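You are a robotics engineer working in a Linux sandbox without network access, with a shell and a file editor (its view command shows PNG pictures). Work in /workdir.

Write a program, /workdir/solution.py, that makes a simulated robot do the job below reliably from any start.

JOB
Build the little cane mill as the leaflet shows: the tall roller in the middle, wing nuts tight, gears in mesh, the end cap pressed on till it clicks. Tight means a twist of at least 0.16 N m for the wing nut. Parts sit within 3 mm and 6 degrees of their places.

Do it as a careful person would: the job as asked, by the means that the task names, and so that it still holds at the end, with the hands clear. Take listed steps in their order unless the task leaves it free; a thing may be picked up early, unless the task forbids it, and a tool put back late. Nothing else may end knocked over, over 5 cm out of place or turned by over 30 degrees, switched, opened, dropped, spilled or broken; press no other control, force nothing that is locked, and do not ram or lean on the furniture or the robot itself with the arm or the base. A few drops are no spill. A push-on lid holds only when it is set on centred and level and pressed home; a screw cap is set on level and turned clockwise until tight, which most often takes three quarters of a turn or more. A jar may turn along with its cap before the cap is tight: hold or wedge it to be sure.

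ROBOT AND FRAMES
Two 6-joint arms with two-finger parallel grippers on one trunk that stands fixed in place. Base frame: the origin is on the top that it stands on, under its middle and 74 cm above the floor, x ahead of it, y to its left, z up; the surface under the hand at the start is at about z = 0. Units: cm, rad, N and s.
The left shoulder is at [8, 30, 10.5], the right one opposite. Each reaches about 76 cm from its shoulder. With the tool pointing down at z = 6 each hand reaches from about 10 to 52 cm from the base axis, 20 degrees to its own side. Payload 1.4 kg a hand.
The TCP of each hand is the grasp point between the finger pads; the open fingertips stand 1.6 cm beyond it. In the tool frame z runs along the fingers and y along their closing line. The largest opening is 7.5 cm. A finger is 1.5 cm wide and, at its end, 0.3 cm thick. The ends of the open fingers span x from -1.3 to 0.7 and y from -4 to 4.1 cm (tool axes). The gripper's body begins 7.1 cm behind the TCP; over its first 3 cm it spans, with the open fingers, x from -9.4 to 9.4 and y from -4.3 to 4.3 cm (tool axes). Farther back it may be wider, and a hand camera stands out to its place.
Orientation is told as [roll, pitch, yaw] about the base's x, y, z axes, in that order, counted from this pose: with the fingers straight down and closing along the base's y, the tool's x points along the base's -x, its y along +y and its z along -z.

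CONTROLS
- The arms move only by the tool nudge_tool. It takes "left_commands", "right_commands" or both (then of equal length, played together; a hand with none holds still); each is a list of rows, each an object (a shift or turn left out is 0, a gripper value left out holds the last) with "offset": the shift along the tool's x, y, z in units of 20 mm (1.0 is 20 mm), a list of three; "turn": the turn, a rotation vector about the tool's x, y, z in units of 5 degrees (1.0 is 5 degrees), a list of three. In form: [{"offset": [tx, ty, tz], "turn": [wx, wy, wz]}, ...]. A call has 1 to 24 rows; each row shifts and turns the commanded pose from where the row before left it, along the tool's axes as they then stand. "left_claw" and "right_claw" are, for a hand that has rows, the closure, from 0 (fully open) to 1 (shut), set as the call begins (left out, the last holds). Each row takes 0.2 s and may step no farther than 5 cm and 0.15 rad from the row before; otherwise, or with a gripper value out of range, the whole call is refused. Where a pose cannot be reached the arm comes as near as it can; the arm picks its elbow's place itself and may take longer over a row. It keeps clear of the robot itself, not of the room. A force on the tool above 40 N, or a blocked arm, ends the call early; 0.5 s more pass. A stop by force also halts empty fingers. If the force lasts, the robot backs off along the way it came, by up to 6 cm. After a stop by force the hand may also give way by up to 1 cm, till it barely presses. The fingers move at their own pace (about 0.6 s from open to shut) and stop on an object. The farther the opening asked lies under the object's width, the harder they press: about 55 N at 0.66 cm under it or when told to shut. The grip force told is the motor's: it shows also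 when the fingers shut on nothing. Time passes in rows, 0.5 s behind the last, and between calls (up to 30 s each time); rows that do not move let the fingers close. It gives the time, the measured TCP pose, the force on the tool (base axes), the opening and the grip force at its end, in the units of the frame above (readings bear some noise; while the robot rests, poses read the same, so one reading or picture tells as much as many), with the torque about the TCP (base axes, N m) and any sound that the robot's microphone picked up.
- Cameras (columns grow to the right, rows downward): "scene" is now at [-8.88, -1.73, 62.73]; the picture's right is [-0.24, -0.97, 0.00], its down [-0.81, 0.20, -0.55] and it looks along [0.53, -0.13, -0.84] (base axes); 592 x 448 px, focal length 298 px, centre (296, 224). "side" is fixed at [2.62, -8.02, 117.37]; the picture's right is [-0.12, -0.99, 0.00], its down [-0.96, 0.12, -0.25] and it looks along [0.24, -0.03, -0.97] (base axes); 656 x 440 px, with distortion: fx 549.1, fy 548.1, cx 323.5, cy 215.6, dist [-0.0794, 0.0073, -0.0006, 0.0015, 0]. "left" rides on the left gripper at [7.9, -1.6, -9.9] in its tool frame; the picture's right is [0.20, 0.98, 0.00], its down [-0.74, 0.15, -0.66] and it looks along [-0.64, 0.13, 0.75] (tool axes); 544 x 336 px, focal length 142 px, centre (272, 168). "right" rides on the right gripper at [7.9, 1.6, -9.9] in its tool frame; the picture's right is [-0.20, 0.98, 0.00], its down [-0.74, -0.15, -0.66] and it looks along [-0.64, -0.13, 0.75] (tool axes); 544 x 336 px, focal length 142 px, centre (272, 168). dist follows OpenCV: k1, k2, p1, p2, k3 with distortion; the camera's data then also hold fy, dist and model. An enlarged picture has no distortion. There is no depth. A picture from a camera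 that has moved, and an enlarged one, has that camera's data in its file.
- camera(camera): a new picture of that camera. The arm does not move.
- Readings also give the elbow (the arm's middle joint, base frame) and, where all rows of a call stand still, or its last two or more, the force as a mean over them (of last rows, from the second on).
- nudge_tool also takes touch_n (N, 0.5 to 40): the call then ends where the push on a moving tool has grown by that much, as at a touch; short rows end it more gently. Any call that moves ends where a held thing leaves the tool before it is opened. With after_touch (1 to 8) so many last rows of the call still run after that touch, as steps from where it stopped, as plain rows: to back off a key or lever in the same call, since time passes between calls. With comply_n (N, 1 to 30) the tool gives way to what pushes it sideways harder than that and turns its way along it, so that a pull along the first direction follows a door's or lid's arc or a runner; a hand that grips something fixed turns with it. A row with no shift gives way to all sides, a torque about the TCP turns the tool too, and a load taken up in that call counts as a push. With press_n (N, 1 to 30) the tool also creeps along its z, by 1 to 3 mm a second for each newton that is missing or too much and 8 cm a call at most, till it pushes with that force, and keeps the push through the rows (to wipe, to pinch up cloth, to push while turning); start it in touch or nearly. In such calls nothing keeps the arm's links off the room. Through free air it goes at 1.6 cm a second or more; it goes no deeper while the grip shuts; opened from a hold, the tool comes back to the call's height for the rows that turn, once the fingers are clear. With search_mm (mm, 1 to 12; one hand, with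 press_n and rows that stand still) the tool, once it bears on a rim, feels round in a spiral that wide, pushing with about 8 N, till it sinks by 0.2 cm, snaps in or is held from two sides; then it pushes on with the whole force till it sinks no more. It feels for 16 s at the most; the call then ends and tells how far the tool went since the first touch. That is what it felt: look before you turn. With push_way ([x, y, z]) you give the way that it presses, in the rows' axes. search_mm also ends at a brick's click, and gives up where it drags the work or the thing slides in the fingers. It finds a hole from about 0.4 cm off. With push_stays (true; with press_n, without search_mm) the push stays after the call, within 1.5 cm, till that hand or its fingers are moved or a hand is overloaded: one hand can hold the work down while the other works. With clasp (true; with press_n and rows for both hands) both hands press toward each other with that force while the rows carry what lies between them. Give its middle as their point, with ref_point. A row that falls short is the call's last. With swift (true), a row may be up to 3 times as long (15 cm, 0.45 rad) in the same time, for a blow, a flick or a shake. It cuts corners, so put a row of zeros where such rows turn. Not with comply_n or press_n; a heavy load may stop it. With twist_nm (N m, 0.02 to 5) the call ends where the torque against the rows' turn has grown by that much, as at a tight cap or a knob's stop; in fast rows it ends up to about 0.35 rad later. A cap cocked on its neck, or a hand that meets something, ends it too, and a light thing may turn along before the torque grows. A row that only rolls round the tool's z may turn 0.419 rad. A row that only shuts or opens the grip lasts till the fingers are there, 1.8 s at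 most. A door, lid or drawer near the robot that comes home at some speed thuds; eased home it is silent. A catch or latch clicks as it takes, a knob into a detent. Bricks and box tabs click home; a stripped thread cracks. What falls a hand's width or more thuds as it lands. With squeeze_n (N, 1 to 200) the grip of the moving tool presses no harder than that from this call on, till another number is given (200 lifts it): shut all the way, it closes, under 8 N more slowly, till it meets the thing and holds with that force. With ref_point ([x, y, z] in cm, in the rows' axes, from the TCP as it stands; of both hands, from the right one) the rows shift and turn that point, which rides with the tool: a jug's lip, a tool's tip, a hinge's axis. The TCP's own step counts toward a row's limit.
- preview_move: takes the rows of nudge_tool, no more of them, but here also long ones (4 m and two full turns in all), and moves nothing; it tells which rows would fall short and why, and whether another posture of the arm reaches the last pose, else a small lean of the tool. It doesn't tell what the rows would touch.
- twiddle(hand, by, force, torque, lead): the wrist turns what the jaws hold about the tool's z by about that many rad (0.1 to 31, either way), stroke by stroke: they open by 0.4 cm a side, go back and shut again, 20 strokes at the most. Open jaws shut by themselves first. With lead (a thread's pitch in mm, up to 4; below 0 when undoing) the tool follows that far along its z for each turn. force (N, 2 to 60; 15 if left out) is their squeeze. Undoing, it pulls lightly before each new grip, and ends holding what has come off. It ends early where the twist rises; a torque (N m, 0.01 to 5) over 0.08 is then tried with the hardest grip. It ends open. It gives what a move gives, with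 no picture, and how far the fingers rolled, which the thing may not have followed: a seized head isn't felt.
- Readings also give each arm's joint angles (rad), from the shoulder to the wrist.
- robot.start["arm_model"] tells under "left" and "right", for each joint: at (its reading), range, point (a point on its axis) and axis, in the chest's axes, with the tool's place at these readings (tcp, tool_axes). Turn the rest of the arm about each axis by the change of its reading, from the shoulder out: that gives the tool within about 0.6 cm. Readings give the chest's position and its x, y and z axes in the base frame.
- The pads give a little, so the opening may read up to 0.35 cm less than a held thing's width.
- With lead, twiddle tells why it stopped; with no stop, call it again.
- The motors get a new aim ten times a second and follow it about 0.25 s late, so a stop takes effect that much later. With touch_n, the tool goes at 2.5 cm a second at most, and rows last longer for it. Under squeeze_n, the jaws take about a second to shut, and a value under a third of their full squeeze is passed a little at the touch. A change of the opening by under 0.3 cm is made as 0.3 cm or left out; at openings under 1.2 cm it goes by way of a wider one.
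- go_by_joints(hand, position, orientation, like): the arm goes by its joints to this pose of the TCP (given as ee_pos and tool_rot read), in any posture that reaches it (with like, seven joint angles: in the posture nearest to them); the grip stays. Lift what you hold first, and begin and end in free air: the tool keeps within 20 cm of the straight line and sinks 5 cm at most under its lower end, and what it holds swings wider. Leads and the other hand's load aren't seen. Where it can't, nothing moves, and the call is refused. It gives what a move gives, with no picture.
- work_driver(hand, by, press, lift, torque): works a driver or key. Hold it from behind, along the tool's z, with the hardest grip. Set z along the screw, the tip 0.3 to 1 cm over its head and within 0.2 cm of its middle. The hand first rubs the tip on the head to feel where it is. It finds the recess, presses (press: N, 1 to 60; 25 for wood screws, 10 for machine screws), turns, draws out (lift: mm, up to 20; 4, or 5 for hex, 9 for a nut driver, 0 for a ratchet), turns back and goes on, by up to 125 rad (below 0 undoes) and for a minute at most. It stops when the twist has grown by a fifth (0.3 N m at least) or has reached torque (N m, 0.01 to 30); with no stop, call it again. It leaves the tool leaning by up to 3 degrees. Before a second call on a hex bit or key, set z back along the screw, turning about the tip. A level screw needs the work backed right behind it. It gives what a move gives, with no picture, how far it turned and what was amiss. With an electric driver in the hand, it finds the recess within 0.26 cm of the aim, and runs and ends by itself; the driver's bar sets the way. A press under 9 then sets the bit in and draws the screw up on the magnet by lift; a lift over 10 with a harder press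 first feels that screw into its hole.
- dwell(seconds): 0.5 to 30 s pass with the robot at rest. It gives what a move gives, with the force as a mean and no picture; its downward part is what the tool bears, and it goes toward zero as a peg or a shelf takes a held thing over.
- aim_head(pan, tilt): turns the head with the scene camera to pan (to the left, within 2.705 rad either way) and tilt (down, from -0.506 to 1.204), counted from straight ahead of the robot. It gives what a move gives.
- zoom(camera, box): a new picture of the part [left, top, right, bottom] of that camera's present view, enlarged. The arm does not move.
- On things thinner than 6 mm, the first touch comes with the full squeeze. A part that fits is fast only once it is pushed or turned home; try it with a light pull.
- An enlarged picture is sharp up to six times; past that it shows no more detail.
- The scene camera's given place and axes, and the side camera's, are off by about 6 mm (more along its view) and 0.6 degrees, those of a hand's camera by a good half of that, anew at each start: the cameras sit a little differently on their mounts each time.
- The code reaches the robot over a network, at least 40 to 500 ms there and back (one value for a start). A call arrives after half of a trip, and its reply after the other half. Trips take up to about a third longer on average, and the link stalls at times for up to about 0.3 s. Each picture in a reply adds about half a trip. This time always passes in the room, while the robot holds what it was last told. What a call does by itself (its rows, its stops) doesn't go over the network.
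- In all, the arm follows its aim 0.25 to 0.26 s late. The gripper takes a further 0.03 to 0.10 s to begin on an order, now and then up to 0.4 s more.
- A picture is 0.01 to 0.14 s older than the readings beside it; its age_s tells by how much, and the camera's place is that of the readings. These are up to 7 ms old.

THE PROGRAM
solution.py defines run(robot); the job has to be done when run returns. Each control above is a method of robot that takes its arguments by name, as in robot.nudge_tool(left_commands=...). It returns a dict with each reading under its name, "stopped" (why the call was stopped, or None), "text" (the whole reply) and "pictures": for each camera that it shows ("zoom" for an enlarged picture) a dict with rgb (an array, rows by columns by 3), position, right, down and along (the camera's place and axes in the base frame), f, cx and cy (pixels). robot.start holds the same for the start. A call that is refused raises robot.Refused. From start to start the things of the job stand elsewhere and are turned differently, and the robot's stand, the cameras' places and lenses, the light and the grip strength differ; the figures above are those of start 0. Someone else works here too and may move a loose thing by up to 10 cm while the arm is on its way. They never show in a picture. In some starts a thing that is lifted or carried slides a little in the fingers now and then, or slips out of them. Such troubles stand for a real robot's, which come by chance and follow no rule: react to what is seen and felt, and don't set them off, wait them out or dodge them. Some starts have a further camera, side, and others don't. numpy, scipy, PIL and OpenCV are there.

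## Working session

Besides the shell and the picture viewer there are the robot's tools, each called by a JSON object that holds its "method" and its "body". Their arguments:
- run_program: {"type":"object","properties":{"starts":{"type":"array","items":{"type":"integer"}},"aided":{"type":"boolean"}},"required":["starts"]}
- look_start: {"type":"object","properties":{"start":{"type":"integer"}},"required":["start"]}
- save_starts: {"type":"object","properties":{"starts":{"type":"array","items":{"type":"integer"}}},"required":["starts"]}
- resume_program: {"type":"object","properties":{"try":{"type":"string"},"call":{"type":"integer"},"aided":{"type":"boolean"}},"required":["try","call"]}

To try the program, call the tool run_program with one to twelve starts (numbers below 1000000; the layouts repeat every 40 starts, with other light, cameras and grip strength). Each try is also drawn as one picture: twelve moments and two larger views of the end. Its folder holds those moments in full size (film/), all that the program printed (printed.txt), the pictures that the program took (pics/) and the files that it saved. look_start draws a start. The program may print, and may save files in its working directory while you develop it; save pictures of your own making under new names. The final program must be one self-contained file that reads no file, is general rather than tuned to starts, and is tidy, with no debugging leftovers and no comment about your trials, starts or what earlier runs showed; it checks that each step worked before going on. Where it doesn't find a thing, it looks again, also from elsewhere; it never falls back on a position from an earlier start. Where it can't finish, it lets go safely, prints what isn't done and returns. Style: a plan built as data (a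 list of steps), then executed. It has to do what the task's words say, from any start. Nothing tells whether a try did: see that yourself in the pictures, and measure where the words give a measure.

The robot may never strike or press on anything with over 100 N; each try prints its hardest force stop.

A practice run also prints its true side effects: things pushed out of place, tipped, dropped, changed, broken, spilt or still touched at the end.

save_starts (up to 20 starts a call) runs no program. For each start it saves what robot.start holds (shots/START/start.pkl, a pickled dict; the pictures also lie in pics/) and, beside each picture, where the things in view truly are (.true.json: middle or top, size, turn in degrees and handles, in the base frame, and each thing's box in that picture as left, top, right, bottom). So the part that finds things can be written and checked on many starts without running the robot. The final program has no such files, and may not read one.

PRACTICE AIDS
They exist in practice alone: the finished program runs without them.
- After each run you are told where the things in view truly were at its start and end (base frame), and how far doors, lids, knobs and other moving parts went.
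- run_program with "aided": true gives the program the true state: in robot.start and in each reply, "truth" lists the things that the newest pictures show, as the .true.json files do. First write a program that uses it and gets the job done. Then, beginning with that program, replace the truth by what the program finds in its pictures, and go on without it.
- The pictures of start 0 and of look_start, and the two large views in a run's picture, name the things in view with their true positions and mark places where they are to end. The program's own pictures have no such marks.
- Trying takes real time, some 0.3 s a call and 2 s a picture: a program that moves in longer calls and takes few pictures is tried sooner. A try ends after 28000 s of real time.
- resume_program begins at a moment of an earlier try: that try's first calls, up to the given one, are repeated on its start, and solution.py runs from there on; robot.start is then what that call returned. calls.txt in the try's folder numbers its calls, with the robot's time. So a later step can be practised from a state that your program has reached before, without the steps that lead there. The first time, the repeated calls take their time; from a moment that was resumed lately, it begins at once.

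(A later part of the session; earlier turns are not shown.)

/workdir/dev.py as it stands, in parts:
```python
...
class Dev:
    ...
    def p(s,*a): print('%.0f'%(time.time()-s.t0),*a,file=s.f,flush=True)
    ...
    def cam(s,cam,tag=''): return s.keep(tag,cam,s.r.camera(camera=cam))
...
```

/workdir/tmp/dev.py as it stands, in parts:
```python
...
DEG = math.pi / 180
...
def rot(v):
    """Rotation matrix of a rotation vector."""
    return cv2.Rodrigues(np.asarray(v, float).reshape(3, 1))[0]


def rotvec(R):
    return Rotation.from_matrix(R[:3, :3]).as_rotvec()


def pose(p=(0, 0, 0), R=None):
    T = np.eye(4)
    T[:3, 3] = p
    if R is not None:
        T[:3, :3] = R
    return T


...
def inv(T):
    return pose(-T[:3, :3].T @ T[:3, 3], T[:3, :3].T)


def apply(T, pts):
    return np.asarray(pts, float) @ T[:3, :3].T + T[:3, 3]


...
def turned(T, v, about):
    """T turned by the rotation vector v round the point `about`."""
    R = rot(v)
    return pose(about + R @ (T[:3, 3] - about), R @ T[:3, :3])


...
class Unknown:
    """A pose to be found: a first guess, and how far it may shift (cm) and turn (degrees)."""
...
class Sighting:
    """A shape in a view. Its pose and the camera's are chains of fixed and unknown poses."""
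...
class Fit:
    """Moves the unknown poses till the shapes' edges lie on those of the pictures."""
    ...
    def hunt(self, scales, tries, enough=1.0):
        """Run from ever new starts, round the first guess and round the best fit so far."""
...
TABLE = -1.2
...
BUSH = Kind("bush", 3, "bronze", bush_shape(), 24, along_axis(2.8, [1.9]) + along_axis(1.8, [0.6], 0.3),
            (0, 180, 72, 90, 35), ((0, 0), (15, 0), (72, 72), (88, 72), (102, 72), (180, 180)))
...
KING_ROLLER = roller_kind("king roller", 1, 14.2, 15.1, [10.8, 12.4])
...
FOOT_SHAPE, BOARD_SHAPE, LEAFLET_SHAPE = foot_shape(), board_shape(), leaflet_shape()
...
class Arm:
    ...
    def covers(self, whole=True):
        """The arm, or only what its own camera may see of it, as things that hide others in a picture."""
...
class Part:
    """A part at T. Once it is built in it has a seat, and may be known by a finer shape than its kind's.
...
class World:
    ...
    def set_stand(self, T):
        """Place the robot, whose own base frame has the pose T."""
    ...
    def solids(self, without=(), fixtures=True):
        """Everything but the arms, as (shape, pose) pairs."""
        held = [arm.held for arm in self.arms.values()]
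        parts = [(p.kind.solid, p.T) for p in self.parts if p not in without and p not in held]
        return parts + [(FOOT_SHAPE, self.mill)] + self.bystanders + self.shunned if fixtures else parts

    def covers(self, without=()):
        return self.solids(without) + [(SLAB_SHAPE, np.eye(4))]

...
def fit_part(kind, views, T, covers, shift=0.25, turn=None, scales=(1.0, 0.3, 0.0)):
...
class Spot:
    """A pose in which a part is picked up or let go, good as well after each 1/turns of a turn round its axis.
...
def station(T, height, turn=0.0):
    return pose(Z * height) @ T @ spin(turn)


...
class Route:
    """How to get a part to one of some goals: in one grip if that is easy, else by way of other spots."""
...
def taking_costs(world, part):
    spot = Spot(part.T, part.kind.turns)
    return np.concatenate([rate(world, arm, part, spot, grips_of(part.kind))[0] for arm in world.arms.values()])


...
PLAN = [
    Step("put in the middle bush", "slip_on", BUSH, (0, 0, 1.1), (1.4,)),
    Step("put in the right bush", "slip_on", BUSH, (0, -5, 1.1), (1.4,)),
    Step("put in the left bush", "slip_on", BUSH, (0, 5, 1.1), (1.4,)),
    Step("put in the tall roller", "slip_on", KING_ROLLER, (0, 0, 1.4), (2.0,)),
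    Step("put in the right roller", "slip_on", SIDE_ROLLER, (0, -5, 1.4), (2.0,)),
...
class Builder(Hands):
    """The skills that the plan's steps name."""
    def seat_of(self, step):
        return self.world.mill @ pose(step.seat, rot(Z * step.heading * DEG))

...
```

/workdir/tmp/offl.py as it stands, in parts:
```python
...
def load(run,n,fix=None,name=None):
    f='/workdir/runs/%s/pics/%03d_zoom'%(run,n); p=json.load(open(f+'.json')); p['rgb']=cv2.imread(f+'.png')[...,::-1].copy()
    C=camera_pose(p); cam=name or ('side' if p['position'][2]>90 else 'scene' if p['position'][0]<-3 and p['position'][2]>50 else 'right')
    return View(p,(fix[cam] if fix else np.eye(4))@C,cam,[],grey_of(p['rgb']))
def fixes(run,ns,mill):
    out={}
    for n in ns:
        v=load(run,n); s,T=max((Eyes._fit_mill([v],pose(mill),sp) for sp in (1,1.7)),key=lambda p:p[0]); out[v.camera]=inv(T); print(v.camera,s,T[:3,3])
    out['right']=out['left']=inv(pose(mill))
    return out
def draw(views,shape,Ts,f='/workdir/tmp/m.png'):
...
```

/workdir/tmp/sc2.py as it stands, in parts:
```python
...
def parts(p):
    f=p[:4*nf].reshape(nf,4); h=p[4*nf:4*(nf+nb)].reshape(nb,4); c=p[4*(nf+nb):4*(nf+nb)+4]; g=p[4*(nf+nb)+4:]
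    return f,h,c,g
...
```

View /workdir/tmp/m.png

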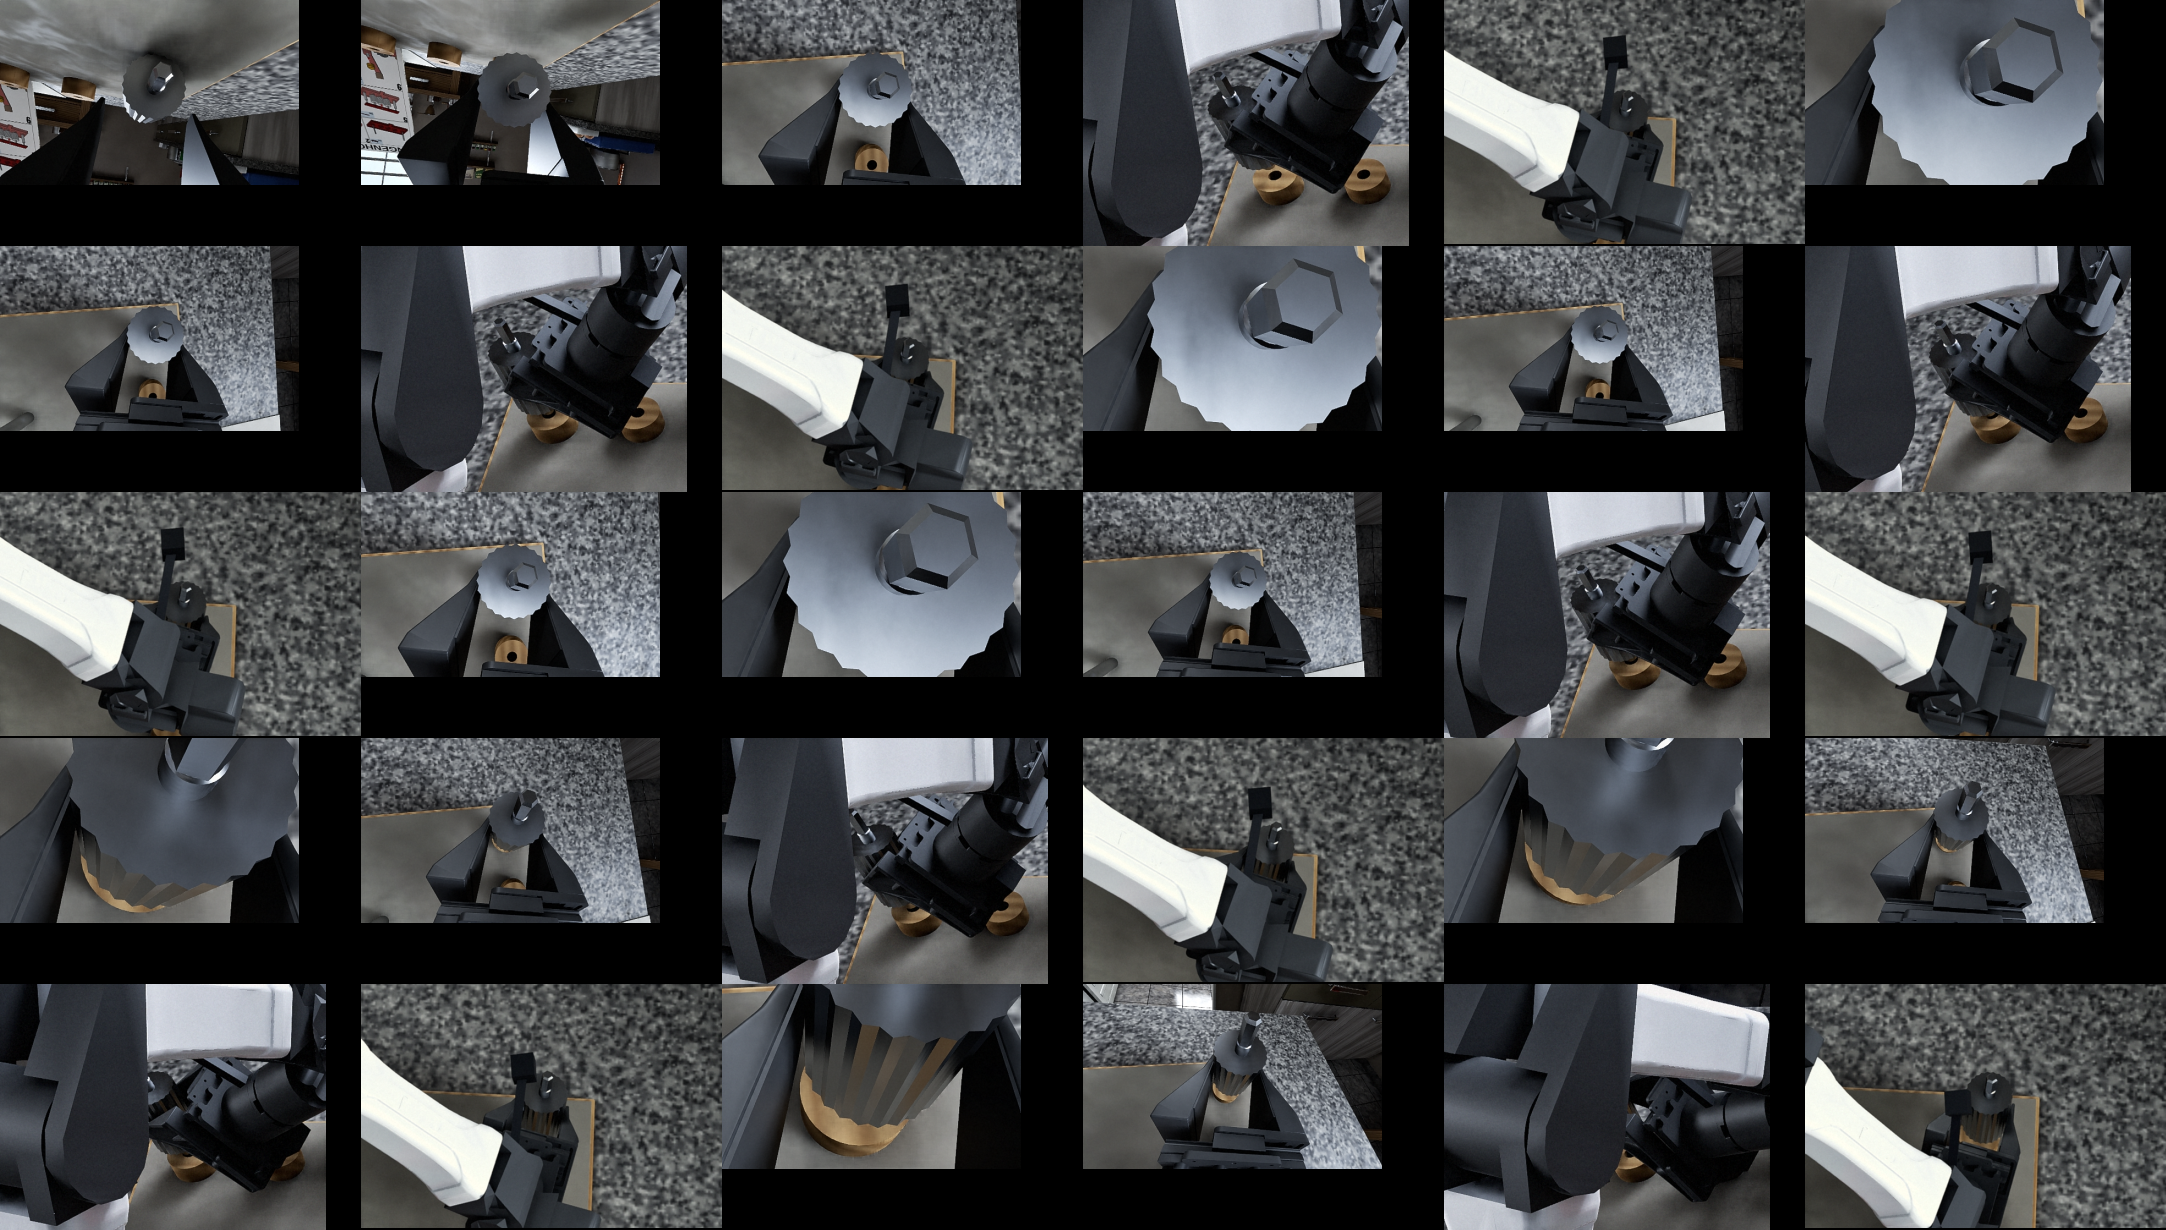

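```bash
cd /workdir && cat src/h_plan.py
```

```text
# ---------------------------------------------------------------- choosing grips and ways

APPROACH = 4.0
REGRASP_COST = 4.0
LEAST_PLAY = 0.6
NUT_OPENING, SHOVE_OPENING = 5.3, 1.3


@dataclass(eq=False)
class Spot:
    """A pose in which a part is picked up or let go, good as well after each 1/turns of a turn round its axis.
    Its way from there is told as (height, turn) pairs. Let go there, it comes to lie at `rest`."""
    T: np.ndarray
    turns: int
    way: tuple = ((0.0, 0.0), (3.0, 0.0))
    rest: object = None
    cost: float = 0.0
    socket: bool = False

    def poses(self):
        return self.T @ np.array([spin(2 * math.pi * k / self.turns) for k in range(self.turns)])


@dataclass
class Grips:
    """Poses of the tool in a part's frame, with the part's width there and a cost for each."""
    poses: np.ndarray
    widths: np.ndarray
    costs: np.ndarray


def station(T, height, turn=0.0):
    return pose(Z * height) @ T @ spin(turn)


def hidden_share(kind, grip, width):
    """How much of a gripped part's edges the fingers hide from the hand's camera."""
    eye = apply(grip, np.mean(list(CAMERA_BOX.values()), 0))
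    return covered(kind.shape.edges_from(eye, 4)[0], eye, hand_covers(grip, width)).mean()


@lru_cache(maxsize=None)
def grips_of(kind):
    found = []
    for hold in kind.holds:
        balls = hand_balls("right", hold.width + 0.3), hand_balls("left", hold.width + 0.3)
        balls = np.vstack([np.vstack(balls) - (0, 0, back, 0) for back in (0, 1, 2, 3)])
        leans = range(-175, 180, 5) if kind.turns < 24 else range(-170, 181, 10)
        for bearing, lean in itertools.product(hold.headings, leans):
            y = rot(Z * bearing * DEG) @ X
            R = frame((0, 0, 0), rot(y * lean * DEG) @ -Z, y)[:3, :3]
            for depth, cost in ((1.35, 0.9), (1.1, 0.4), (0.7, 0.1), (0.2, 0.0)):
                G = pose(hold.point - R @ (0.3 * depth - 0.45, 0, depth), R)
                if (kind.solid.distance(apply(G, balls[:, :3])) - balls[:, 3]).min() > 0.08:
                    unseen = max(hidden_share(kind, G, hold.width) - 0.5, 0)
                    found.append((G, hold.width, hold.cost + cost + 4.0 * unseen))
    return Grips(*(np.array(column) for column in zip(*found)))


def levelled(kind, T):
    """The same pose of a round part, turned so that its x axis is level."""
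    if kind.turns < 24 or math.hypot(T[2, 0], T[2, 1]) < 0.05:
        return T
    return T @ spin(math.atan2(-T[2, 0], T[2, 1]))


def strain(world, arm, stations, openings, without=()):
    """What it costs to take the tool through each column of poses (stations, n, 4, 4); infinite where it can't be."""
    q, room = arm.joints(stations)
    room, costs = room.min(0), np.full(len(openings), np.inf)
    for opening in np.unique(openings[room > 0.07]):
        some = np.flatnonzero((openings == opening) & (room > 0.07))
        some = some[world.clearance(stations[0, some], hand_balls(arm.side, opening), []) > 0.1]
        gaps = np.full(len(some), 1.0)
        for at in q:
            gaps = np.minimum(gaps, world.arm_clearance(arm, at[some], opening, without, reach=1.0))
            some, gaps = some[gaps > 0.1], gaps[gaps > 0.1]
        costs[some] = 0.15 / gaps + 0.1 / room[some]
    return costs


def rate(world, arm, part, spot, grips):
    """For each grip, what it costs to have it at a spot, and the part's pose there at that cost."""
    places = spot.poses()
    up = (places[:, None] @ grips.poses).reshape(-1, 4, 4)[:, 2]
    widths, costs = np.tile(grips.widths, len(places)), np.full(len(up), np.inf)
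    hanging = (widths > 1.2) | (part.kind.colour != "steel") | (spot.T[2, 2] > 0.9)
    alive = (up[:, 2] < 0.2) & (abs(up[:, 1]) < 0.6) & hanging
    stations = [(station(places, *point)[:, None] @ grips.poses).reshape(-1, 4, 4)[alive] for point in spot.way]
    stations = np.array(stations + [stations[0] @ pose(-Z * APPROACH)])
    costs[alive] = strain(world, arm, stations, np.round(widths[alive] + LEAST_PLAY, 1), [part])
    looking_away = np.maximum(up @ arm.mount[:, 2] + 0.45, 0)
    shaky = np.tile(np.maximum(grips.costs - 2.0, 0), len(places))
    fiddly = spot.socket * (2.5 * (1 + up[:, 2]) + 5.0 * (looking_away + shaky))
    costs = costs + 1.5 * up[:, 1] ** 2 + 0.5 * (1 + up[:, 2]) + fiddly
    costs = costs.reshape(len(places), -1)
    return costs.min(0) + spot.cost, places[costs.argmin(0)]


def fingertip_at(point, lean):
    """The tool's pose with its fingertips on a point, closing along y and leaning that far toward x."""
    R = frame((0, 0, 0), rot(Y * -lean) @ -Z, Y)[:3, :3]
    return pose(point - R @ FINGERTIP, R)


def widest_sweep(world, seat, nut):
    """The arm and the grip that can turn a nut on its stud the farthest, and from which bearing to which."""
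    bearings, options = np.arange(0, 360, 4) * DEG, []
    for arm, lean in itertools.product(world.arms.values(), np.arange(5, 41, 5) * DEG):
        grip = fingertip_at(0.55 * Z, lean)
        stations = np.array([[station(seat, height, bearing) @ grip for bearing in bearings] for height in (0, 1.6)])
        costs = sum(strain(world, arm, stations, np.full(len(bearings), opening), [nut])
                    for opening in (1.8, NUT_OPENING))
        runs, _ = ndimage.label(np.tile(costs < np.inf, 2))
        if runs.any():
            run = np.flatnonzero(runs == 1 + np.bincount(runs[runs > 0] - 1).argmax()) * 4 * DEG
            spare = max(np.ptp(run) - 184 * DEG, 0) / 2
            merit = min(np.ptp(run), 184 * DEG) + 0.2 * spare - 0.5 * lean
            options.append((merit, arm, grip, run[-1] - spare, run[0] + spare))
    if not options:
        raise Trouble("no hand can turn the wing nut")
    return max(options, key=lambda option: option[0])[1:]


def free_places(world, part):
    """Places on the board or the table with room to lay a part down and take it again."""
    xy, solids = grid(AREA, 2.0).reshape(-1, 2), world.solids([part]) + world.stand
    x0, x1, y0, y1 = BOARD
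    beyond = np.maximum(np.maximum(x0 - xy[:, 0], xy[:, 0] - x1), np.maximum(y0 - xy[:, 1], xy[:, 1] - y1))
    room = np.min([World.distance_to(np.column_stack([xy, ground(xy) + z]), solids, 10.0) for z in (0.5, 3.0)], 0)
    usable = (room > 3.2) & (abs(beyond) > 3.5) & (xy[:, 0] > -19) & (xy[:, 0] < 28) & (abs(xy[:, 1]) < 46)
    reaches = [np.linalg.norm(xy - apply(arm.stand, ARM_BASE[arm.side])[:2], axis=1) for arm in world.arms.values()]
    places = []
    for reach in reaches + [np.maximum(*reaches)]:
        merit = np.minimum(room, 5.0 + part.kind.shape.radius / 2) - 0.2 * abs(reach - 30) - 1.0 * (beyond > 0)
        merit[~usable] = -np.inf
        for _ in range(3):
            if merit.max() > -np.inf:
                places.append(xy[merit.argmax()])
                merit[np.linalg.norm(xy - places[-1], axis=1) < 8] = -np.inf
    return np.unique(places, axis=0)


def way_stations(world, part, lays=None):
    """Spots where a part can be let go to be taken anew."""
    kind, spots, solids = part.kind, [], world.solids([part]) + world.stand
    for xy in free_places(world, part):
        rests = {}
        for bearing, (let_go, rest, *roll) in itertools.product(range(0, 360, 30), lays or kind.lays):
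            on_end = let_go % 180 == 0
            if on_end and bearing >= (360 // kind.turns if kind.turns < 6 else 1):
                continue
            T = resting(kind, rot(Z * bearing * DEG) @ rot(X * let_go * DEG) @ rot(Z * sum(roll) * DEG), xy)
            skin = apply(T, kind.skin)
            footprint = skin[skin[:, 2] < skin[:, 2].min() + 0.5, None, :2] + polygon(1.3, 4)
            uneven = np.ptp(ground(footprint)) > 0 or skin[:, 2].min() > ground(xy) + 0.05
            if uneven or World.distance_to(skin, solids).min() < 0.9:
                continue
            cost = 0.04 * abs(let_go - rest) + 0.5 * (rest % 180 > 0)
            spot = Spot(T, kind.turns if on_end or kind.turns < 24 else 2, cost=cost)
            key = (rest, bearing if rest % 180 or on_end else 0)
            if let_go == rest:
                rests[key] = spot
            spot.rest = rests.get(key)
            if spot.rest:
                spots.append(spot)
    if kind.colour == "steel":
        for xy in HOLDERS:
            if World.distance_to(np.array([(*xy, 5.0)]), world.solids([part], False), 9.0)[0] > 2.8:
                spots.append(Spot(pose((*xy, 0.1)), 24, socket=True, cost=0.5))
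                spots[-1].rest = spots[-1]
    return spots


class Route:
    """How to get a part to one of some goals: in one grip if that is easy, else by way of other spots."""

    def __init__(self, world, part, goals):
        self.world, self.part, self.grips = world, part, grips_of(part.kind)
        part.T = levelled(part.kind, part.T)
        start = Spot(part.T, part.kind.turns)
        self.spots, self.onward = list(goals), np.zeros(len(goals))
        take, poses = self._rate(start)
        for side, tool in part.misses:
            tools = poses @ np.tile(self.grips.poses, (2, 1, 1))
            turn = np.trace(tools[:, :3, :3] @ tool[:3, :3].T, axis1=1, axis2=2)
            take = take + 3.0 * (turn > 2.85) * np.repeat([arm == side for arm in world.arms], len(self.grips.costs))
        take = take + np.tile(self.grips.costs, 2)
        put = np.array([self._rate(goal)[0] for goal in goals])
        if take.min() < np.inf and (take + put).min() > REGRASP_COST + 2.0:
            put = self._add_stations(put)
        total = take + (put + self.onward[:, None]).min(0)
        best = int(total.argmin())
        self.cost, self.arm = total[best], list(world.arms.values())[best // len(self.grips.costs)]
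        self.grip, self.width, self.grip_cost = (column[best % len(column)] for column in astuple(self.grips))
        self.start, self.planned = poses[best], self._planned_spot(put[:, best], best)

    def _planned_spot(self, costs, best):
        spot = self.spots[int((costs + self.onward).argmin())]
        return spot, self._rate(spot)[1][best]

    def _rate(self, spot):
        rated = [rate(self.world, arm, self.part, spot, self.grips) for arm in self.world.arms.values()]
        return [np.concatenate(column) for column in zip(*rated)]

    def _add_stations(self, put):
        goals, stations = len(self.spots), way_stations(self.world, self.part)
        self.spots += stations
        put = np.vstack([put] + [self._rate(spot)[0] for spot in stations])
        take = put[[self.spots.index(spot.rest) for spot in stations]] + np.tile(self.grips.costs, 2) + REGRASP_COST
        self.onward = np.r_[self.onward, np.full(len(stations), np.inf)]
        for _ in range(4):
            self.onward[goals:] = (take + (put + self.onward[:, None]).min(0)).min(1)
        return put

    def next_spot(self, grip):
        """Where to take the part, now that it is gripped so, and its pose there."""
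        found = best_spot(self.world, self.arm, self.part, grip, self.width, self.spots, self.onward, self.grip_cost)
        if not found and not alike(grip, self.grip):
            raise Trouble(f"the {self.part.kind.name} has shifted in the fingers")
        return found or self.planned


def taking_costs(world, part):
    spot = Spot(part.T, part.kind.turns)
    return np.concatenate([rate(world, arm, part, spot, grips_of(part.kind))[0] for arm in world.arms.values()])


def taking_cost(world, part, others):
    """What the easiest grip on a part costs, if of the loose parts only it and these others were there."""
    return taking_costs(world.with_parts(world.seated() + [part, *others]), part).min()


def clearing_routes(world, part):
    """Routes that take aside the loose parts which keep the hands from this one."""
    kept, hindering = [], []
    if taking_cost(world, part, kept) == np.inf:
        return
    for other in sorted(set(world.loose()) - {part}, key=lambda p: -np.linalg.norm(p.middle - part.middle)):
        (kept if taking_cost(world, part, kept + [other]) < np.inf else hindering).append(other)
    for other in hindering:
        spots = [spot for spot in way_stations(world, other) if gap(spot.T, other.T)[0] > 4]
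        for spot in spots:
            afterwards = taking_cost(world, part, kept + [Part(other.kind, spot.rest.T)])
            spot.cost += REGRASP_COST * (spot.rest.T[2, 2] < 0.9) + 2 * afterwards
        if any(spot.cost < np.inf for spot in spots):
            yield Route(world, other, [spot for spot in spots if spot.cost < np.inf])


def shoves(world, part):
    """Fingertip pushes that slide a part, as (how easy it may then be to grip, arm, part, tool's start, move)."""
    kind, skin = part.kind, apply(part.T, part.kind.skin)
    rest = world.with_parts([other for other in world.parts if other is not part])
    stances = [(0, 180), (15, 180), (38, 0), *itertools.product((0, 20, 38), (90, -90))]
    stances = np.array([spin(turn * DEG) @ fingertip_at(0.55 * Z, lean * DEG) for lean, turn in stances])
    openings = np.full(len(stances), SHOVE_OPENING)
    for bearing, far in itertools.product(np.arange(0, 360, 30) * DEG, (2.5, 5.0)):
        way = rot(Z * bearing) @ X
        track = np.linspace(skin, skin + way * (far + 0.5), 8)
        gaps = [world.distance(at + 0.3 * Z, rest.solids() + world.stand).min() for at in track]
        if min(gaps) < min(gaps[0], 0) - 0.1:
            continue
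        behind = part.middle + way * (((skin - part.middle) @ way).min() - 1.4)
        tools, move = pose([*behind[:2], ground(part.middle)]) @ spin(bearing) @ stances, way * (far + 0.8)
        pushing = np.array([pose(move * share) @ tools for share in (0.33, 0.67, 1)])
        costs = np.array([strain(world, arm, np.array([tools, pose(3 * Z) @ tools]), openings)
                          + strain(rest, arm, pushing, openings) for arm in world.arms.values()])
        if costs.min() < np.inf:
            outcomes = [resting(kind, rot(Z * turn * DEG) @ part.T[:3, :3], part.middle + far * way)
                        for turn in (0, 0, -25, 25, -50, 50)]
            ease = np.mean([np.log1p(np.isfinite(taking_costs(rest, Part(kind, T))).sum()) for T in outcomes])
            side, stance = np.unravel_index(costs.argmin(), costs.shape)
            yield ease - 0.1 * costs.min(), list(world.arms.values())[side], part, tools[stance], move


def cheapest(routes):
    return min((route for route in routes if route.cost < np.inf), key=lambda route: route.cost, default=None)


def best_spot(world, arm, part, grip, width, spots, onward, grip_cost=0.0):
    """Where to let a part go, as it is gripped: the spot and the part's pose there, or None."""
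    grips, best = Grips(grip[None], np.array([width]), np.array([grip_cost])), (np.inf, None)
    for index in np.argsort(onward):
        if onward[index] < best[0]:
            cost, poses = rate(world, arm, part, spots[index], grips)
            best = min(best, (cost[0] + onward[index], (spots[index], poses[0])), key=lambda option: option[0])
    return best[1]
```

{"method": "save_starts", "body": {"starts": [416,418]}}

```text
shots/416: start.pkl, pics/000_scene.true.json, pics/000_right.true.json, pics/000_left.true.json, pics/000_side.true.json
shots/418: start.pkl, pics/000_scene.true.json, pics/000_right.true.json, pics/000_left.true.json, pics/000_side.true.json
```

```bash
cd /workdir && cat src/f_world.py && sed -n 1,270p src/c_fit.py
```

```text
# ---------------------------------------------------------------- what stands where, and room to move

FAR = 3.0


@dataclass(eq=False)
class Part:
    """A part at T. Once it is built in it has a seat, and may be known by a finer shape than its kind's.
    Misses are the hands and tool poses with which it has been gripped in vain; home is where it was last taken from."""
    kind: Kind
    T: np.ndarray
    seat: np.ndarray = None
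    detail: Shape = None
    misses: tuple = ()
    home: np.ndarray = None
    tight: bool = False

    @property
    def middle(self):
        return apply(self.T, self.kind.middle)

    @property
    def tilt(self):
        return angle_between(self.T[:3, 2], Z)


class World:
    def __init__(self):
        self.parts, self.lost, self.leads, self.arms, self.mill = [], [], [], {}, np.eye(4)
        self.board, self.stand, self.shunned = (BOARD_SHAPE, np.eye(4)), [], []
        self.bystanders = [self.board]

    def add(self, part):
        """Take in a part that has been seen. If it lies on the cloth, the cloth is flat there."""
        self.parts.append(part)
        for i, (shape, T) in enumerate(self.bystanders[2:], 2):
            radius = np.linalg.norm((part.middle - T[:3, 3])[:2]) - 4.0
            if radius < shape.half[0] - 2.0:
                self.bystanders[i] = (heap_shape(max(radius, 2.0)), T)

    def lose(self, part):
        self.parts.remove(part)
        self.lost.append(part)

    def with_parts(self, parts):
        other = copy.copy(self)
        other.parts = parts
        return other

    def move_mill(self, T):
        for part in self.seated():
            part.T, part.seat = T @ inv(self.mill) @ part.T, T @ inv(self.mill) @ part.seat
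        self.mill = T

    def seated(self, *kinds):
        return [p for p in self.parts if p.seat is not None and (not kinds or p.kind in kinds)]

    def seated_at(self, seat, *kinds):
        return min(self.seated(*kinds), key=lambda p: np.linalg.norm(p.seat[:2, 3] - seat[:2, 3]))

    def loose(self, kind=None):
        return [p for p in self.parts if p.seat is None and (kind is None or p.kind is kind)]

    def missing(self, kinds=KINDS):
        return [kind for kind in kinds if sum(p.kind is kind for p in self.parts) < kind.count]

    def is_open(self, seat, kind, parts):
        """Whether none of these parts stands over the seat of a part of that kind."""
        over = [(p.kind.solid, p.T) for p in parts if p.T[2, 3] > seat[2, 3] + 0.1 and p.kind is not kind]
        return self.distance_to(seat[:3, 3] + np.outer(np.arange(0, 18, 0.5), Z), over).min() > 0.3

    def open_leads(self, kinds):
        """Where the pictures have hinted at a missing part, the likeliest first."""
        leads = []
        for _, part in sorted(self.leads, key=lambda lead: -lead[0]):
            apart = all(np.linalg.norm(part.middle - p.middle) > 1.5 for p in self.parts + leads)
            if apart and part.kind in self.missing(kinds):
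                leads.append(part)
        return leads

    def set_stand(self, T):
        """Place the robot, whose own base frame has the pose T."""
        trunk = Shape()
        trunk.rod((0, 0, 0), (0, 0, 10), 6.0)
        trunk.rod((0, 0, 8), (-10, 0, 70), 4.0)
        for shoulder in ARM_BASE.values():
            trunk.rod(shoulder * (1, 1, 0), shoulder + 4 * Z, 4.5)
        self.stand = [(trunk.finish(), T)]
        for arm in self.arms.values():
            arm.stand = T

    def solids(self, without=(), fixtures=True):
        """Everything but the arms, as (shape, pose) pairs."""
        held = [arm.held for arm in self.arms.values()]
        parts = [(p.kind.solid, p.T) for p in self.parts if p not in without and p not in held]
        return parts + [(FOOT_SHAPE, self.mill)] + self.bystanders + self.shunned if fixtures else parts

    def covers(self, without=()):
        return self.solids(without) + [(SLAB_SHAPE, np.eye(4))]

    def distance(self, pts, solids, reach=FAR):
        return np.minimum(ground_distance(pts), self.distance_to(pts, solids, reach))

    @staticmethod
    def distance_to(pts, solids, reach=FAR):
        """How far points (n, 3) lie from the solids; true up to `reach` (a number, or one for each)."""
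        best = np.full(len(pts), 99.0)
        if not len(pts):
            return best
        low, high, most = pts.min(0), pts.max(0), np.max(reach)
        reach = np.broadcast_to(reach, len(pts))
        for shape, T in solids:
            centre, half = apply(T, shape.centre), np.abs(T[:3, :3]) @ shape.half
            if (centre + half + most < low).any() or (centre - half - most > high).any():
                continue
            near = np.flatnonzero(pts[:, 2] < centre[2] + half[2] + reach)
            for axis in (1, 0):
                near = near[abs(pts[near, axis] - centre[axis]) < half[axis] + reach[near]]
            for some in np.array_split(near, len(near) // 20000 + 1) if len(near) else ():
                best[some] = np.minimum(best[some], shape.distance(apply(inv(T), pts[some])))
        return best

    def clearance(self, T, balls, solids, reach=FAR):
        """For each pose (n, 4, 4) of a set of balls, the least gap between them and the solids."""
        pts = balls[:, :3] @ T[:, :3, :3].transpose(0, 2, 1) + T[:, None, :3, 3]
        radii = np.tile(balls[:, 3], len(T))
        gaps = self.distance(pts.reshape(-1, 3), solids, radii + reach) - radii
        return np.minimum(gaps.reshape(len(T), len(balls)).min(1, initial=reach), reach)

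    def arm_clearance(self, arm, q, opening, without=(), load=None, reach=FAR):
        """For readings (n, 6), the least gap round the arm, its hand and the balls that it carries."""
        points, axes, T = arm.chain(q)
        solids = self.solids(without) + self.stand
        balls = hand_balls(arm.side, round(opening, 1))
        gaps = self.clearance(T, balls if load is None else np.vstack([balls, load]), solids, reach)
        for (a, b, r), count in zip(link_ends(points, axes)[2:], (5, 3, 3)):
            pts = np.linspace(a, b, count).reshape(-1, 3)
            gaps = np.minimum(gaps, self.distance(pts, solids, r + reach).reshape(count, len(q)).min(0) - r)
        return np.minimum(gaps, arm.room(q, opening))

    @staticmethod
    def load_of(arm):
        """Balls round the part that an arm holds, in the tool's frame."""
        skin = apply(arm.in_hand, arm.held.kind.skin[::2]) if arm.held else np.zeros((0, 3))
        return np.column_stack([skin, np.full(len(skin), 0.1)])

    def find_path(self, arm, goal):
        """Joint readings from where the arm is to the goal, clear of everything."""
        start, opening, load, rng = arm.q, arm.opening, self.load_of(arm), np.random.default_rng(1)
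        ends = np.array([start, goal])
        end_gaps, end_places = self.arm_clearance(arm, ends, opening, load=load), arm.tool_at(ends)[:, :3, 3]
        most_droop = max(0.11, arm.droop(ends).max() + 0.02)

        def length(path):
            return float(np.linalg.norm(np.diff(path, axis=0) * [45, 45, 35, 20, 18, 8], axis=1).sum())

        def room_to_spare(q):
            away = np.linalg.norm(arm.tool_at(q)[:, None, :3, 3] - end_places, axis=-1)
            needed = np.minimum((end_gaps - 0.2 * abs(end_gaps) - 0.1 + growth * away).min(1), margin)
            return np.minimum(self.arm_clearance(arm, q, opening, load=load) - needed, most_droop - arm.droop(q))

        def free(a, b):
            q = np.linspace(a, b, math.ceil(length([a, b])) + 2)
            return room_to_spare(q[len(q) // 8::len(q) // 4 + 1]).min() > 0 and room_to_spare(q).min() > 0

        def onward(path, spread):
            """Steps up or aside from the end of a path, those that gain the most room first."""
            q, T = path[-1], arm.tool_at(path[-1])
            lifted, room = arm.joints(np.array([shifted(T, Z * height) for height in (2.5, 5, 8, 12)]))
            lifts = rng.uniform(0, 1 + 3 * spread, (24, 1)) * [0, -0.5, -0.2, 0.1, 0, 0]
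            vias = np.clip(q + lifts + rng.normal(0, spread, (24, 6)), JOINT_LOW + 0.1, JOINT_HIGH - 0.1)
            vias = np.vstack([lifted[room > 0.03], vias[vias[:, 2] > 0.6]])
            heights = arm.tool_at(vias)[:, 2, 3].clip(0, 35)
            gains = 25 * self.arm_clearance(arm, vias, opening, load=load) + 10 * spread * heights
            return [(length(path + [via]) - gain, path + [via]) for via, gain in zip(vias, gains)]

        def grown(paths, spread):
            some = paths[:1] + paths[1:][-6::2] + [paths[i] for i in rng.integers(0, len(paths), len(paths) // 10)]
            longer = sorted((pair for path in some for pair in onward(path, spread)), key=lambda pair: pair[0])
            return list(itertools.islice((path for _, path in longer[:40] if free(*path[-2:])), 6))

        def straightened(path):
            for i in range(1, len(path) - 1):
                if free(path[i - 1], path[i + 1]):
                    return straightened(path[:i] + path[i + 1:])
            return path

        for growth, margin, rounds in ((0.3, 2.2, 1), (0.12, 1.5, 1), (0.04, 0.8, 3)):
            firsts, lasts = [[start]], [[goal]]
            for spread in (None, *(0.04, 0.15, 0.3, 0.45) * rounds):
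                known = len(firsts), len(lasts)
                if spread:
                    firsts, lasts = firsts + grown(firsts, spread), lasts + grown(lasts, spread)
                pairs = [(a, b) for i, a in enumerate(firsts) for j, b in enumerate(lasts)
                         if not spread or i >= known[0] or j >= known[1]]
                for a, b in sorted(pairs, key=lambda ab: length(ab[0] + ab[1][::-1]))[:200]:
                    if free(a[-1], b[-1]):
                        return straightened(a + b[::-1])
        raise Trouble(f"no free way for the {arm.side} arm")
# ---------------------------------------------------------------- fitting shapes to pictures


class View:
    """A picture with the pose C of its camera, and what may hide things in it: (shape, pose) pairs."""

    def __init__(self, picture, C, camera="", covers=(), grey=None):
        self.rgb = np.ascontiguousarray(picture["rgb"][..., :3])
        self.f, self.centre = picture["f"], np.array([picture["cx"], picture["cy"]]) - 0.5
        self.C, self.camera, self.covers = C, camera, list(covers)
        self.size = np.array(self.rgb.shape[1::-1])
        self.grey, self._levels = grey, {}

    def level(self, blur):
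        """Brightness and two colour differences, smoothed."""
        if blur not in self._levels:
            mix = np.array([[0.33, 0.4, 0.27], [0.6, -0.6, 0.0], [0.25, 0.35, -0.6]], np.float32)
            self._levels[blur] = cv2.GaussianBlur(self.rgb.astype(np.float32) @ mix.T, (0, 0), blur)
        return self._levels[blur]

    def pixels(self, seen):
        """Pixels of points given in the camera's frame."""
        return self.f * seen[..., :2] / np.maximum(seen[..., 2:], 0.5) + self.centre

    def project(self, pts):
        return self.pixels(apply(inv(self.C), pts))

    def scale(self, point):
        """Pixels to the cm at a point."""
        return self.f / max(apply(inv(self.C), point)[2], 1.0)

    def inside(self, uv, margin=3):
        return ((uv > margin) & (uv < self.size - 1 - margin)).all(-1)


def camera_pose(picture):
    R = np.column_stack([picture["right"], picture["down"], picture["along"]])
    left, _, right = np.linalg.svd(R)
    return pose(picture["position"], left @ right)


def covered(pts, eye, covers, grow=0.05):
    """Which world points the (shape, pose) pairs hide from the eye."""
    hidden = np.zeros(len(pts), bool)
    if not len(pts):
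        return hidden
    way = eye - pts
    square = (way * way).sum(1)
    for shape, T in covers:
        off = apply(T, shape.centre) - pts
        t = np.clip((off * way).sum(1) / square, 0, 1)
        near = ~hidden & (np.linalg.norm(off - t[:, None] * way, axis=1) < shape.radius + 0.3)
        if near.any():
            lift = pts[near] + way[near] * (0.25 / np.sqrt(square[near]))[:, None]
            hidden[near] = shape.crossed(apply(inv(T), lift), way[near] @ T[:3, :3], grow)
    return hidden


class Unknown:
    """A pose to be found: a first guess, and how far it may shift (cm) and turn (degrees)."""

    def __init__(self, T, shift, turn, axes=None, about=None):
        self.guess, self.T, self.x = T, T, np.zeros(6)
        axes = np.eye(3) if axes is None else axes
        self.about = T[:3, 3] if about is None else np.asarray(about, float)
        self.spread = np.zeros((6, 6))
        self.spread[:3, :3] = axes * shift
        self.spread[3:, 3:] = axes * np.multiply(turn, DEG)

    def at(self, x):
        d = self.spread @ x
        return shifted(turned(self.guess, d[3:], self.about), d[:3])


class Sighting:
    """A shape in a view. Its pose and the camera's are chains of fixed and unknown poses."""

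    def __init__(self, view, shape, links, camera=None, covers=(), most=450, weight=1.0, pitch=2.5):
        self.view, self.shape, self.links = view, shape, links
        self.camera = camera or [view.C]
        self.covers, self.most, self.weight, self.pitch, self.length = list(covers), most, weight, pitch, 0.0

    @staticmethod
    def _product(links):
        T = np.eye(4)
        for link in links:
            T = T @ (link.T if isinstance(link, Unknown) else link)
        return T

    def relative(self):
        return inv(self._product(self.camera)) @ self._product(self.links)

    def trace(self, hide=True):
        """The visible edge points in the camera's frame, their pixels, normals and paints."""
        view, C, T = self.view, self._product(self.camera), self._product(self.links)
        M = inv(C) @ T
        eye = inv(M)[:3, 3]
        spacing = self.shape.step * view.f / max(np.linalg.norm(eye - self.shape.centre), 5)
        thin = max(1, int(self.pitch / spacing))
        pts, dirs, paints = self.shape.edges_from(eye, thin)
        seen, dirs = apply(M, pts), dirs @ M[:3, :3].T
        uv = view.pixels(seen)
        along = dirs[:, :2] - seen[:, :2] * dirs[:, 2:] / np.maximum(seen[:, 2:], 0.5)
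        length = np.linalg.norm(along, axis=1)
        keep = np.flatnonzero((seen[:, 2] > 2) & view.inside(uv) & (length > 0.2))
        if hide:
            keep = keep[~covered(apply(T, pts[keep]), C[:3, 3], self.covers)]
            keep = keep[~covered(apply(view.C, seen[keep]), view.C[:3, 3], view.covers, 0.15)]
        self.length = length[keep].clip(0, 1).sum() * thin * self.shape.step
        if len(keep) > self.most:
            keep = keep[np.linspace(0, len(keep) - 1, self.most).astype(int)]
        along = along[keep] / length[keep, None]
        return seen[keep], uv[keep], np.column_stack([-along[:, 1], along[:, 0]]), paints[keep]


PROFILE = 14


def edge_profiles(view, uv, normals, paints, pitch):
    """How strong an edge of the right direction is at each step along the normals, from 0 to 1."""
    image = view.level(0.7 if pitch < 1.3 else 1.2 if pitch < 2.6 else 2.4)
    steps = np.arange(-PROFILE - 1, PROFILE + 2) * pitch
    along = np.column_stack([normals[:, 1], -normals[:, 0]]) * max(1.6, pitch)
    at = uv[:, None, None] + along[:, None, None] * np.array([-1, 0, 1])[:, None, None]
    at = (at + normals[:, None, None] * steps[:, None]).reshape(len(uv), -1, 2).astype(np.float32)
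    strip = cv2.remap(image, at, None, cv2.INTER_LINEAR, borderMode=cv2.BORDER_REPLICATE)
    strip = strip.reshape(len(uv), 3, -1, 3)
    light = strip[:, 1, 1:-1, 0]
    strip = strip * CHANNEL_WEIGHTS[paints][:, None, None]
    across = np.linalg.norm((strip[:, :, 2:] - strip[:, :, :-2]).mean(1), axis=-1) / (2 * min(pitch, 1.5))
    askew = np.linalg.norm(strip[:, 2, 1:-1] - strip[:, 0, 1:-1], axis=-1) / (2 * max(1.6, pitch))
    clutter = ndimage.uniform_filter1d(askew, 7, axis=1)
    clean = np.maximum(across - 0.7 * askew, 0)
    return across, clean / (clean + 1.5 + 0.02 * light + 1.5 * clutter)


def edge_peaks(across, strength):
    """Sub-step places of the edges along each profile, and their strengths (0 where there is none)."""
    low, mid, high = across[:, :-2], across[:, 1:-1], across[:, 2:]
    peak = (mid >= low) & (mid > high)
    bend = np.where(peak, low - 2 * mid + high, -1) - 1e-6
    places = np.arange(-PROFILE + 1, PROFILE) + np.where(peak, 0.5 * (low - high) / bend, 0)
    nearby = ndimage.maximum_filter1d(mid, 9, axis=1) + 1e-6
    return places, np.where(peak, strength[:, 1:-1] ** 2 * np.sqrt(mid / nearby), 0)


class Fit:
    """Moves the unknown poses till the shapes' edges lie on those of the pictures."""

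    def __init__(self, sightings, unknowns):
        self.sightings, self.unknowns = sightings, unknowns
        self.x = np.concatenate([unknown.x for unknown in unknowns])
        self.cov = np.eye(len(self.x))
        self.rng = np.random.default_rng(0)
        self.support, self.counts = [0.0] * len(sightings), [0] * len(sightings)

    def _set(self, x):
        for i, unknown in enumerate(self.unknowns):
            unknown.x = x[6 * i:6 * i + 6]
            unknown.T = unknown.at(unknown.x)

    def _twists(self):
        """For each sighting, how its shape moves in the camera's frame with each parameter."""
        now = [inv(s.relative()) for s in self.sightings]
        twists = np.zeros((len(now), 6, len(self.x)))
        for k in range(len(self.x)):
            self._set(self.x + 1e-4 * (np.arange(len(self.x)) == k))
            for i, s in enumerate(self.sightings):
                D = s.relative() @ now[i]
                twists[i, :, k] = D[0, 3], D[1, 3], D[2, 3], D[2, 1], D[0, 2], D[1, 0]
        self._set(self.x)
        return twists * 1e4

    def _measure(self, spread):
        """Edge profiles of all sightings, wide enough for that covariance, and their Jacobians."""
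        rows = []
        for i, (s, twist) in enumerate(zip(self.sightings, self._twists())):
            seen, uv, normals, paints = s.trace()
            self.counts[i] = len(uv)
            if not len(uv):
                continue
            push = np.column_stack([normals, -(normals * seen[:, :2]).sum(1) / seen[:, 2]]) * s.view.f / seen[:, 2:]
            J = np.hstack([push, cross(seen, push)]) @ twist
            reach = 2.5 * np.sqrt(((J @ spread) * J).sum(1).mean())
            pitch = float(np.clip(reach / PROFILE, 0.8, 8))
            places, power = edge_peaks(*edge_profiles(s.view, uv, normals, paints, pitch))
            rows.append((J / pitch, places, power, np.full(len(uv), s.weight), np.full(len(uv), i)))
        return [np.concatenate(column) for column in zip(*rows)] if rows else None

    def _search(self, J, places, power, weight, spread):
        """The best step among random ones, drawn ever closer round the best so far."""
        few = slice(None, None, max(1, len(J) // 500))
        field = np.pad(ndimage.gaussian_filter1d(power[few], 0.9, axis=1) * 2.25, ((0, 0), (1, 1)))
        field = (np.minimum(field, 0.6) * weight[few, None]).astype(np.float32)
        Jf, base = J[few].astype(np.float32), np.arange(len(field))[:, None] * field.shape[1]
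        root = np.linalg.cholesky(spread + 1e-9 * np.eye(len(spread)))

        def merit(steps):
            index = np.clip(Jf @ steps.T.astype(np.float32) + PROFILE + 0.5, 0, field.shape[1] - 1).astype(np.int32)
            return field.ravel()[base + index].sum(0) - 0.002 * len(field) * ((self.x + steps) ** 2).sum(1)

        pool = np.vstack([0 * self.x, self.rng.standard_normal((1500, len(self.x))) @ root.T])
        for scale, kept in ((0.5, 40), (0.3, 20), (0.2, 12), (0.1, 6)):
            best = pool[np.argsort(-merit(pool))[:kept]]
            noise = self.rng.standard_normal((kept * (700 // kept), len(self.x))) @ root.T
            pool = np.vstack([best, np.repeat(best, 700 // kept, 0) + scale * noise])
        return pool[np.argmax(merit(pool))]

    def _settle(self, J, places, power, weight, step, widths):
        for width in widths:
            pull = power * np.exp(-0.5 * ((places - (J @ step)[:, None]) / width) ** 2)
            target = places[np.arange(len(J)), pull.argmax(1)]
            w = weight * pull.max(1) / (pull.max(1) + 0.15) / (2.5 * width) ** 2
            H = J.T @ (J * w[:, None]) + np.eye(len(step))
            step = np.linalg.solve(H, J.T @ (w * target) - self.x)
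        self.cov = np.linalg.inv(H)
        return step

    def run(self, scales=(1.0, 0.35, 0.0)):
        """One round for each scale of the search (in units of the first guess's spread; 0: none)."""
        for scale in scales:
            spread = scale ** 2 * np.eye(len(self.x))
            measured = self._measure(spread)
            if measured is None:
                break
            J, places, power, weight, owner = measured
            step = self._search(J, places, power, weight, spread) if scale else 0 * self.x
            step = self._settle(J, places, power, weight, step, (1.6, 1.2, 1.2, 0.9, 0.9, 0.9))
            self.x = self.x + step
            self._set(self.x)
            hits = (np.sqrt(power) * np.exp(-0.5 * ((places - (J @ step)[:, None]) / 1.2) ** 2)).max(1)
            self.support = [hits[owner == i].mean() if n else 0.0 for i, n in enumerate(self.counts)]
        return self

    def best_of(self, starts, scales, enough=1.0):
        """Run from each of some starts, till one turns out well enough, and keep the best."""
        self.best = (-np.inf,)
        for self.x in starts:
            self._set(self.x)
            merit = self.run(scales).score - 0.002 * (self.x ** 2).sum()
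            if merit > self.best[0]:
                self.best = (merit, self.x, self.cov, self.support, list(self.counts))
            if merit > enough:
                break
        _, self.x, self.cov, self.support, self.counts = self.best
        self._set(self.x)
        return self

    def hunt(self, scales, tries, enough=1.0):
        """Run from ever new starts, round the first guess and round the best fit so far."""
        def starts(first):
            for attempt in range(tries):
                jump = self.rng.standard_normal(len(first)) * scales[0]
                yield first + 0.8 * jump * bool(attempt) if attempt % 2 == 0 else self.best[1] + 0.4 * jump

        return self.best_of(starts(self.x), scales, enough)

    def score_of(self, sightings):
        """The share of their edges that the pictures bear out."""
        counts = [count * (s in sightings) for s, count in zip(self.sightings, self.counts)]
        return float(np.dot(self.support, counts) / max(sum(counts), 1))

    @property
    def score(self):
        return self.score_of(self.sightings)

    def doubt(self, unknown):
        """The covariance of an unknown's shift and turn."""
        i = 6 * self.unknowns.index(unknown)
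        return unknown.spread @ self.cov[i:i + 6, i:i + 6] @ unknown.spread.T
```

```bash
cd /workdir && export OMP_NUM_THREADS=1 OPENBLAS_NUM_THREADS=1 && python3 build.py dev >/dev/null && cp solution.py tmp/dev.py && cp /tmp/final_070.py solution.py && cat > tmp/cock.py <<'E'
from offl import *
import pickle, time
run='071_start418'; mill=(32.5,-2.0,1.2)
fix=fixes(run,[549,550],mill)
class R: 
    start=pickle.load(open('/workdir/shots/418/start.pkl','rb')); Refused=Exception
b=Builder(R()); w=b.world; w.set_stand(inv(pose(mill)))
w.bystanders.append((LEAFLET_SHAPE,pose((22,0,TABLE))))
for s in PLAN[:2]+PLAN[3:5]:
    T=b.seat_of(s); w.parts.append(Part(s.kind,T,T))
views=[load(run,577,fix,'right'),load(run,578,fix),load(run,579,fix)]
v=views[0]; cam=Unknown(v.C,1.0,3.0)
f=Fit([Sighting(v,sh,[T],[cam],w.solids(fixtures=False)) for sh,T in [(FOOT_SHAPE,np.eye(4)),(KING_ROLLER.shape,w.parts[2].T)]],[cam]).hunt((1.0,0.5,0.2,0.05,0,0),20); print('cam',f.score); v.C=cam.T
step=PLAN[2]; seat=b.seat_of(step)
t=time.time(); res=[]
for h in (0,1.4):
    fit,T=fit_part(BUSH,views,station(seat,h),w.covers()); res.append((fit.score,T)); print('up',h,'%.2f'%fit.score,T[:3,3]-seat[:3,3],rotvec(T)/DEG)
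for tilt in (15,30):
  for az in range(0,360,60):
    G=turned(station(seat,0.7*1.4),rot(Z*az*DEG)@X*tilt*DEG,seat[:3,3]+Z*1.4)
    fit,T=fit_part(BUSH,views,G,w.covers()); res.append((fit.score,T)); print(tilt,az,'%.2f'%fit.score,np.round(fit.support,2),apply(T,BUSH.middle)-seat[:3,3],rotvec(T)/DEG)
print(time.time()-t)
sc,T=max(res,key=lambda p:p[0]); draw(views,BUSH.shape,[T])
pickle.dump(T,open('cockT.pkl','wb'))
part=Part(BUSH,T); w.parts.append(part)
goal=Spot(seat,24,((0,0),(1.2,0),(2.4,0)),socket=True)
t=time.time(); r=Route(w,part,[goal]); print('route',r.cost,r.arm.side,r.width,(r.start@r.grip)[:3,2],(r.start@r.grip)[:3,1],time.time()-t, np.isfinite(taking_costs(w,part)).sum())
E
cd tmp && python3 cock.py
```

```text
scene 0.46034204000499784 [31.5  -1.38  0.96]
side 0.4955787111006072 [31.76 -1.6   1.57]
cam 0.48267066695553074
up 0 0.20 [ 0.16 -0.35 -0.04] [-4.77  2.15 -0.04]
up 1.4 0.15 [ 0.09 -0.14  1.25] [ 2.15 -0.62 -0.02]
15 0 0.63 [0.62 0.65 0.63] [ 0.01 -0.35  2.06] [29.35  3.05  0.36]
15 60 0.17 [0.24 0.14 0.13] [0.08 0.03 2.14] [ 9.54  6.63 -0.6 ]
15 120 0.14 [0.19 0.13 0.11] [0.15 0.03 2.05] [-1.81 13.51 -0.72]
15 180 0.16 [0.23 0.13 0.12] [ 0.18 -0.21  2.07] [-4.94 -4.    0.29]
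15 240 0.17 [0.14 0.18 0.19] [-0.25 -0.3   2.31] [ -3.86 -22.53   1.  ]
15 300 0.61 [0.59 0.64 0.59] [-0.   -0.34  2.05] [30.16  3.17  3.3 ]
30 0 0.63 [0.62 0.65 0.64] [ 0.01 -0.35  2.05] [29.4   2.89  0.85]
30 60 0.19 [0.21 0.2  0.14] [ 0.09 -0.03  2.14] [13.17 15.81 -0.92]
30 120 0.14 [0.17 0.15 0.11] [ 0.14 -0.13  2.05] [-16.53  31.78  -0.4 ]
30 180 0.11 [0.12 0.14 0.08] [-0.08  0.44  1.7 ] [-44.37   2.1   -0.64]
30 240 0.16 [0.14 0.15 0.2 ] [-0.04 -0.21  1.83] [-11.42 -31.27   1.56]
30 300 0.15 [0.13 0.13 0.2 ] [-0.3  -0.12  2.13] [  8.86 -20.47  -0.66]
1.2581086158752441
route 9.65201960900481 right 2.8 [ 0.45  0.03 -0.89] [-0.64 -0.69 -0.35] 14.042446374893188 4
```

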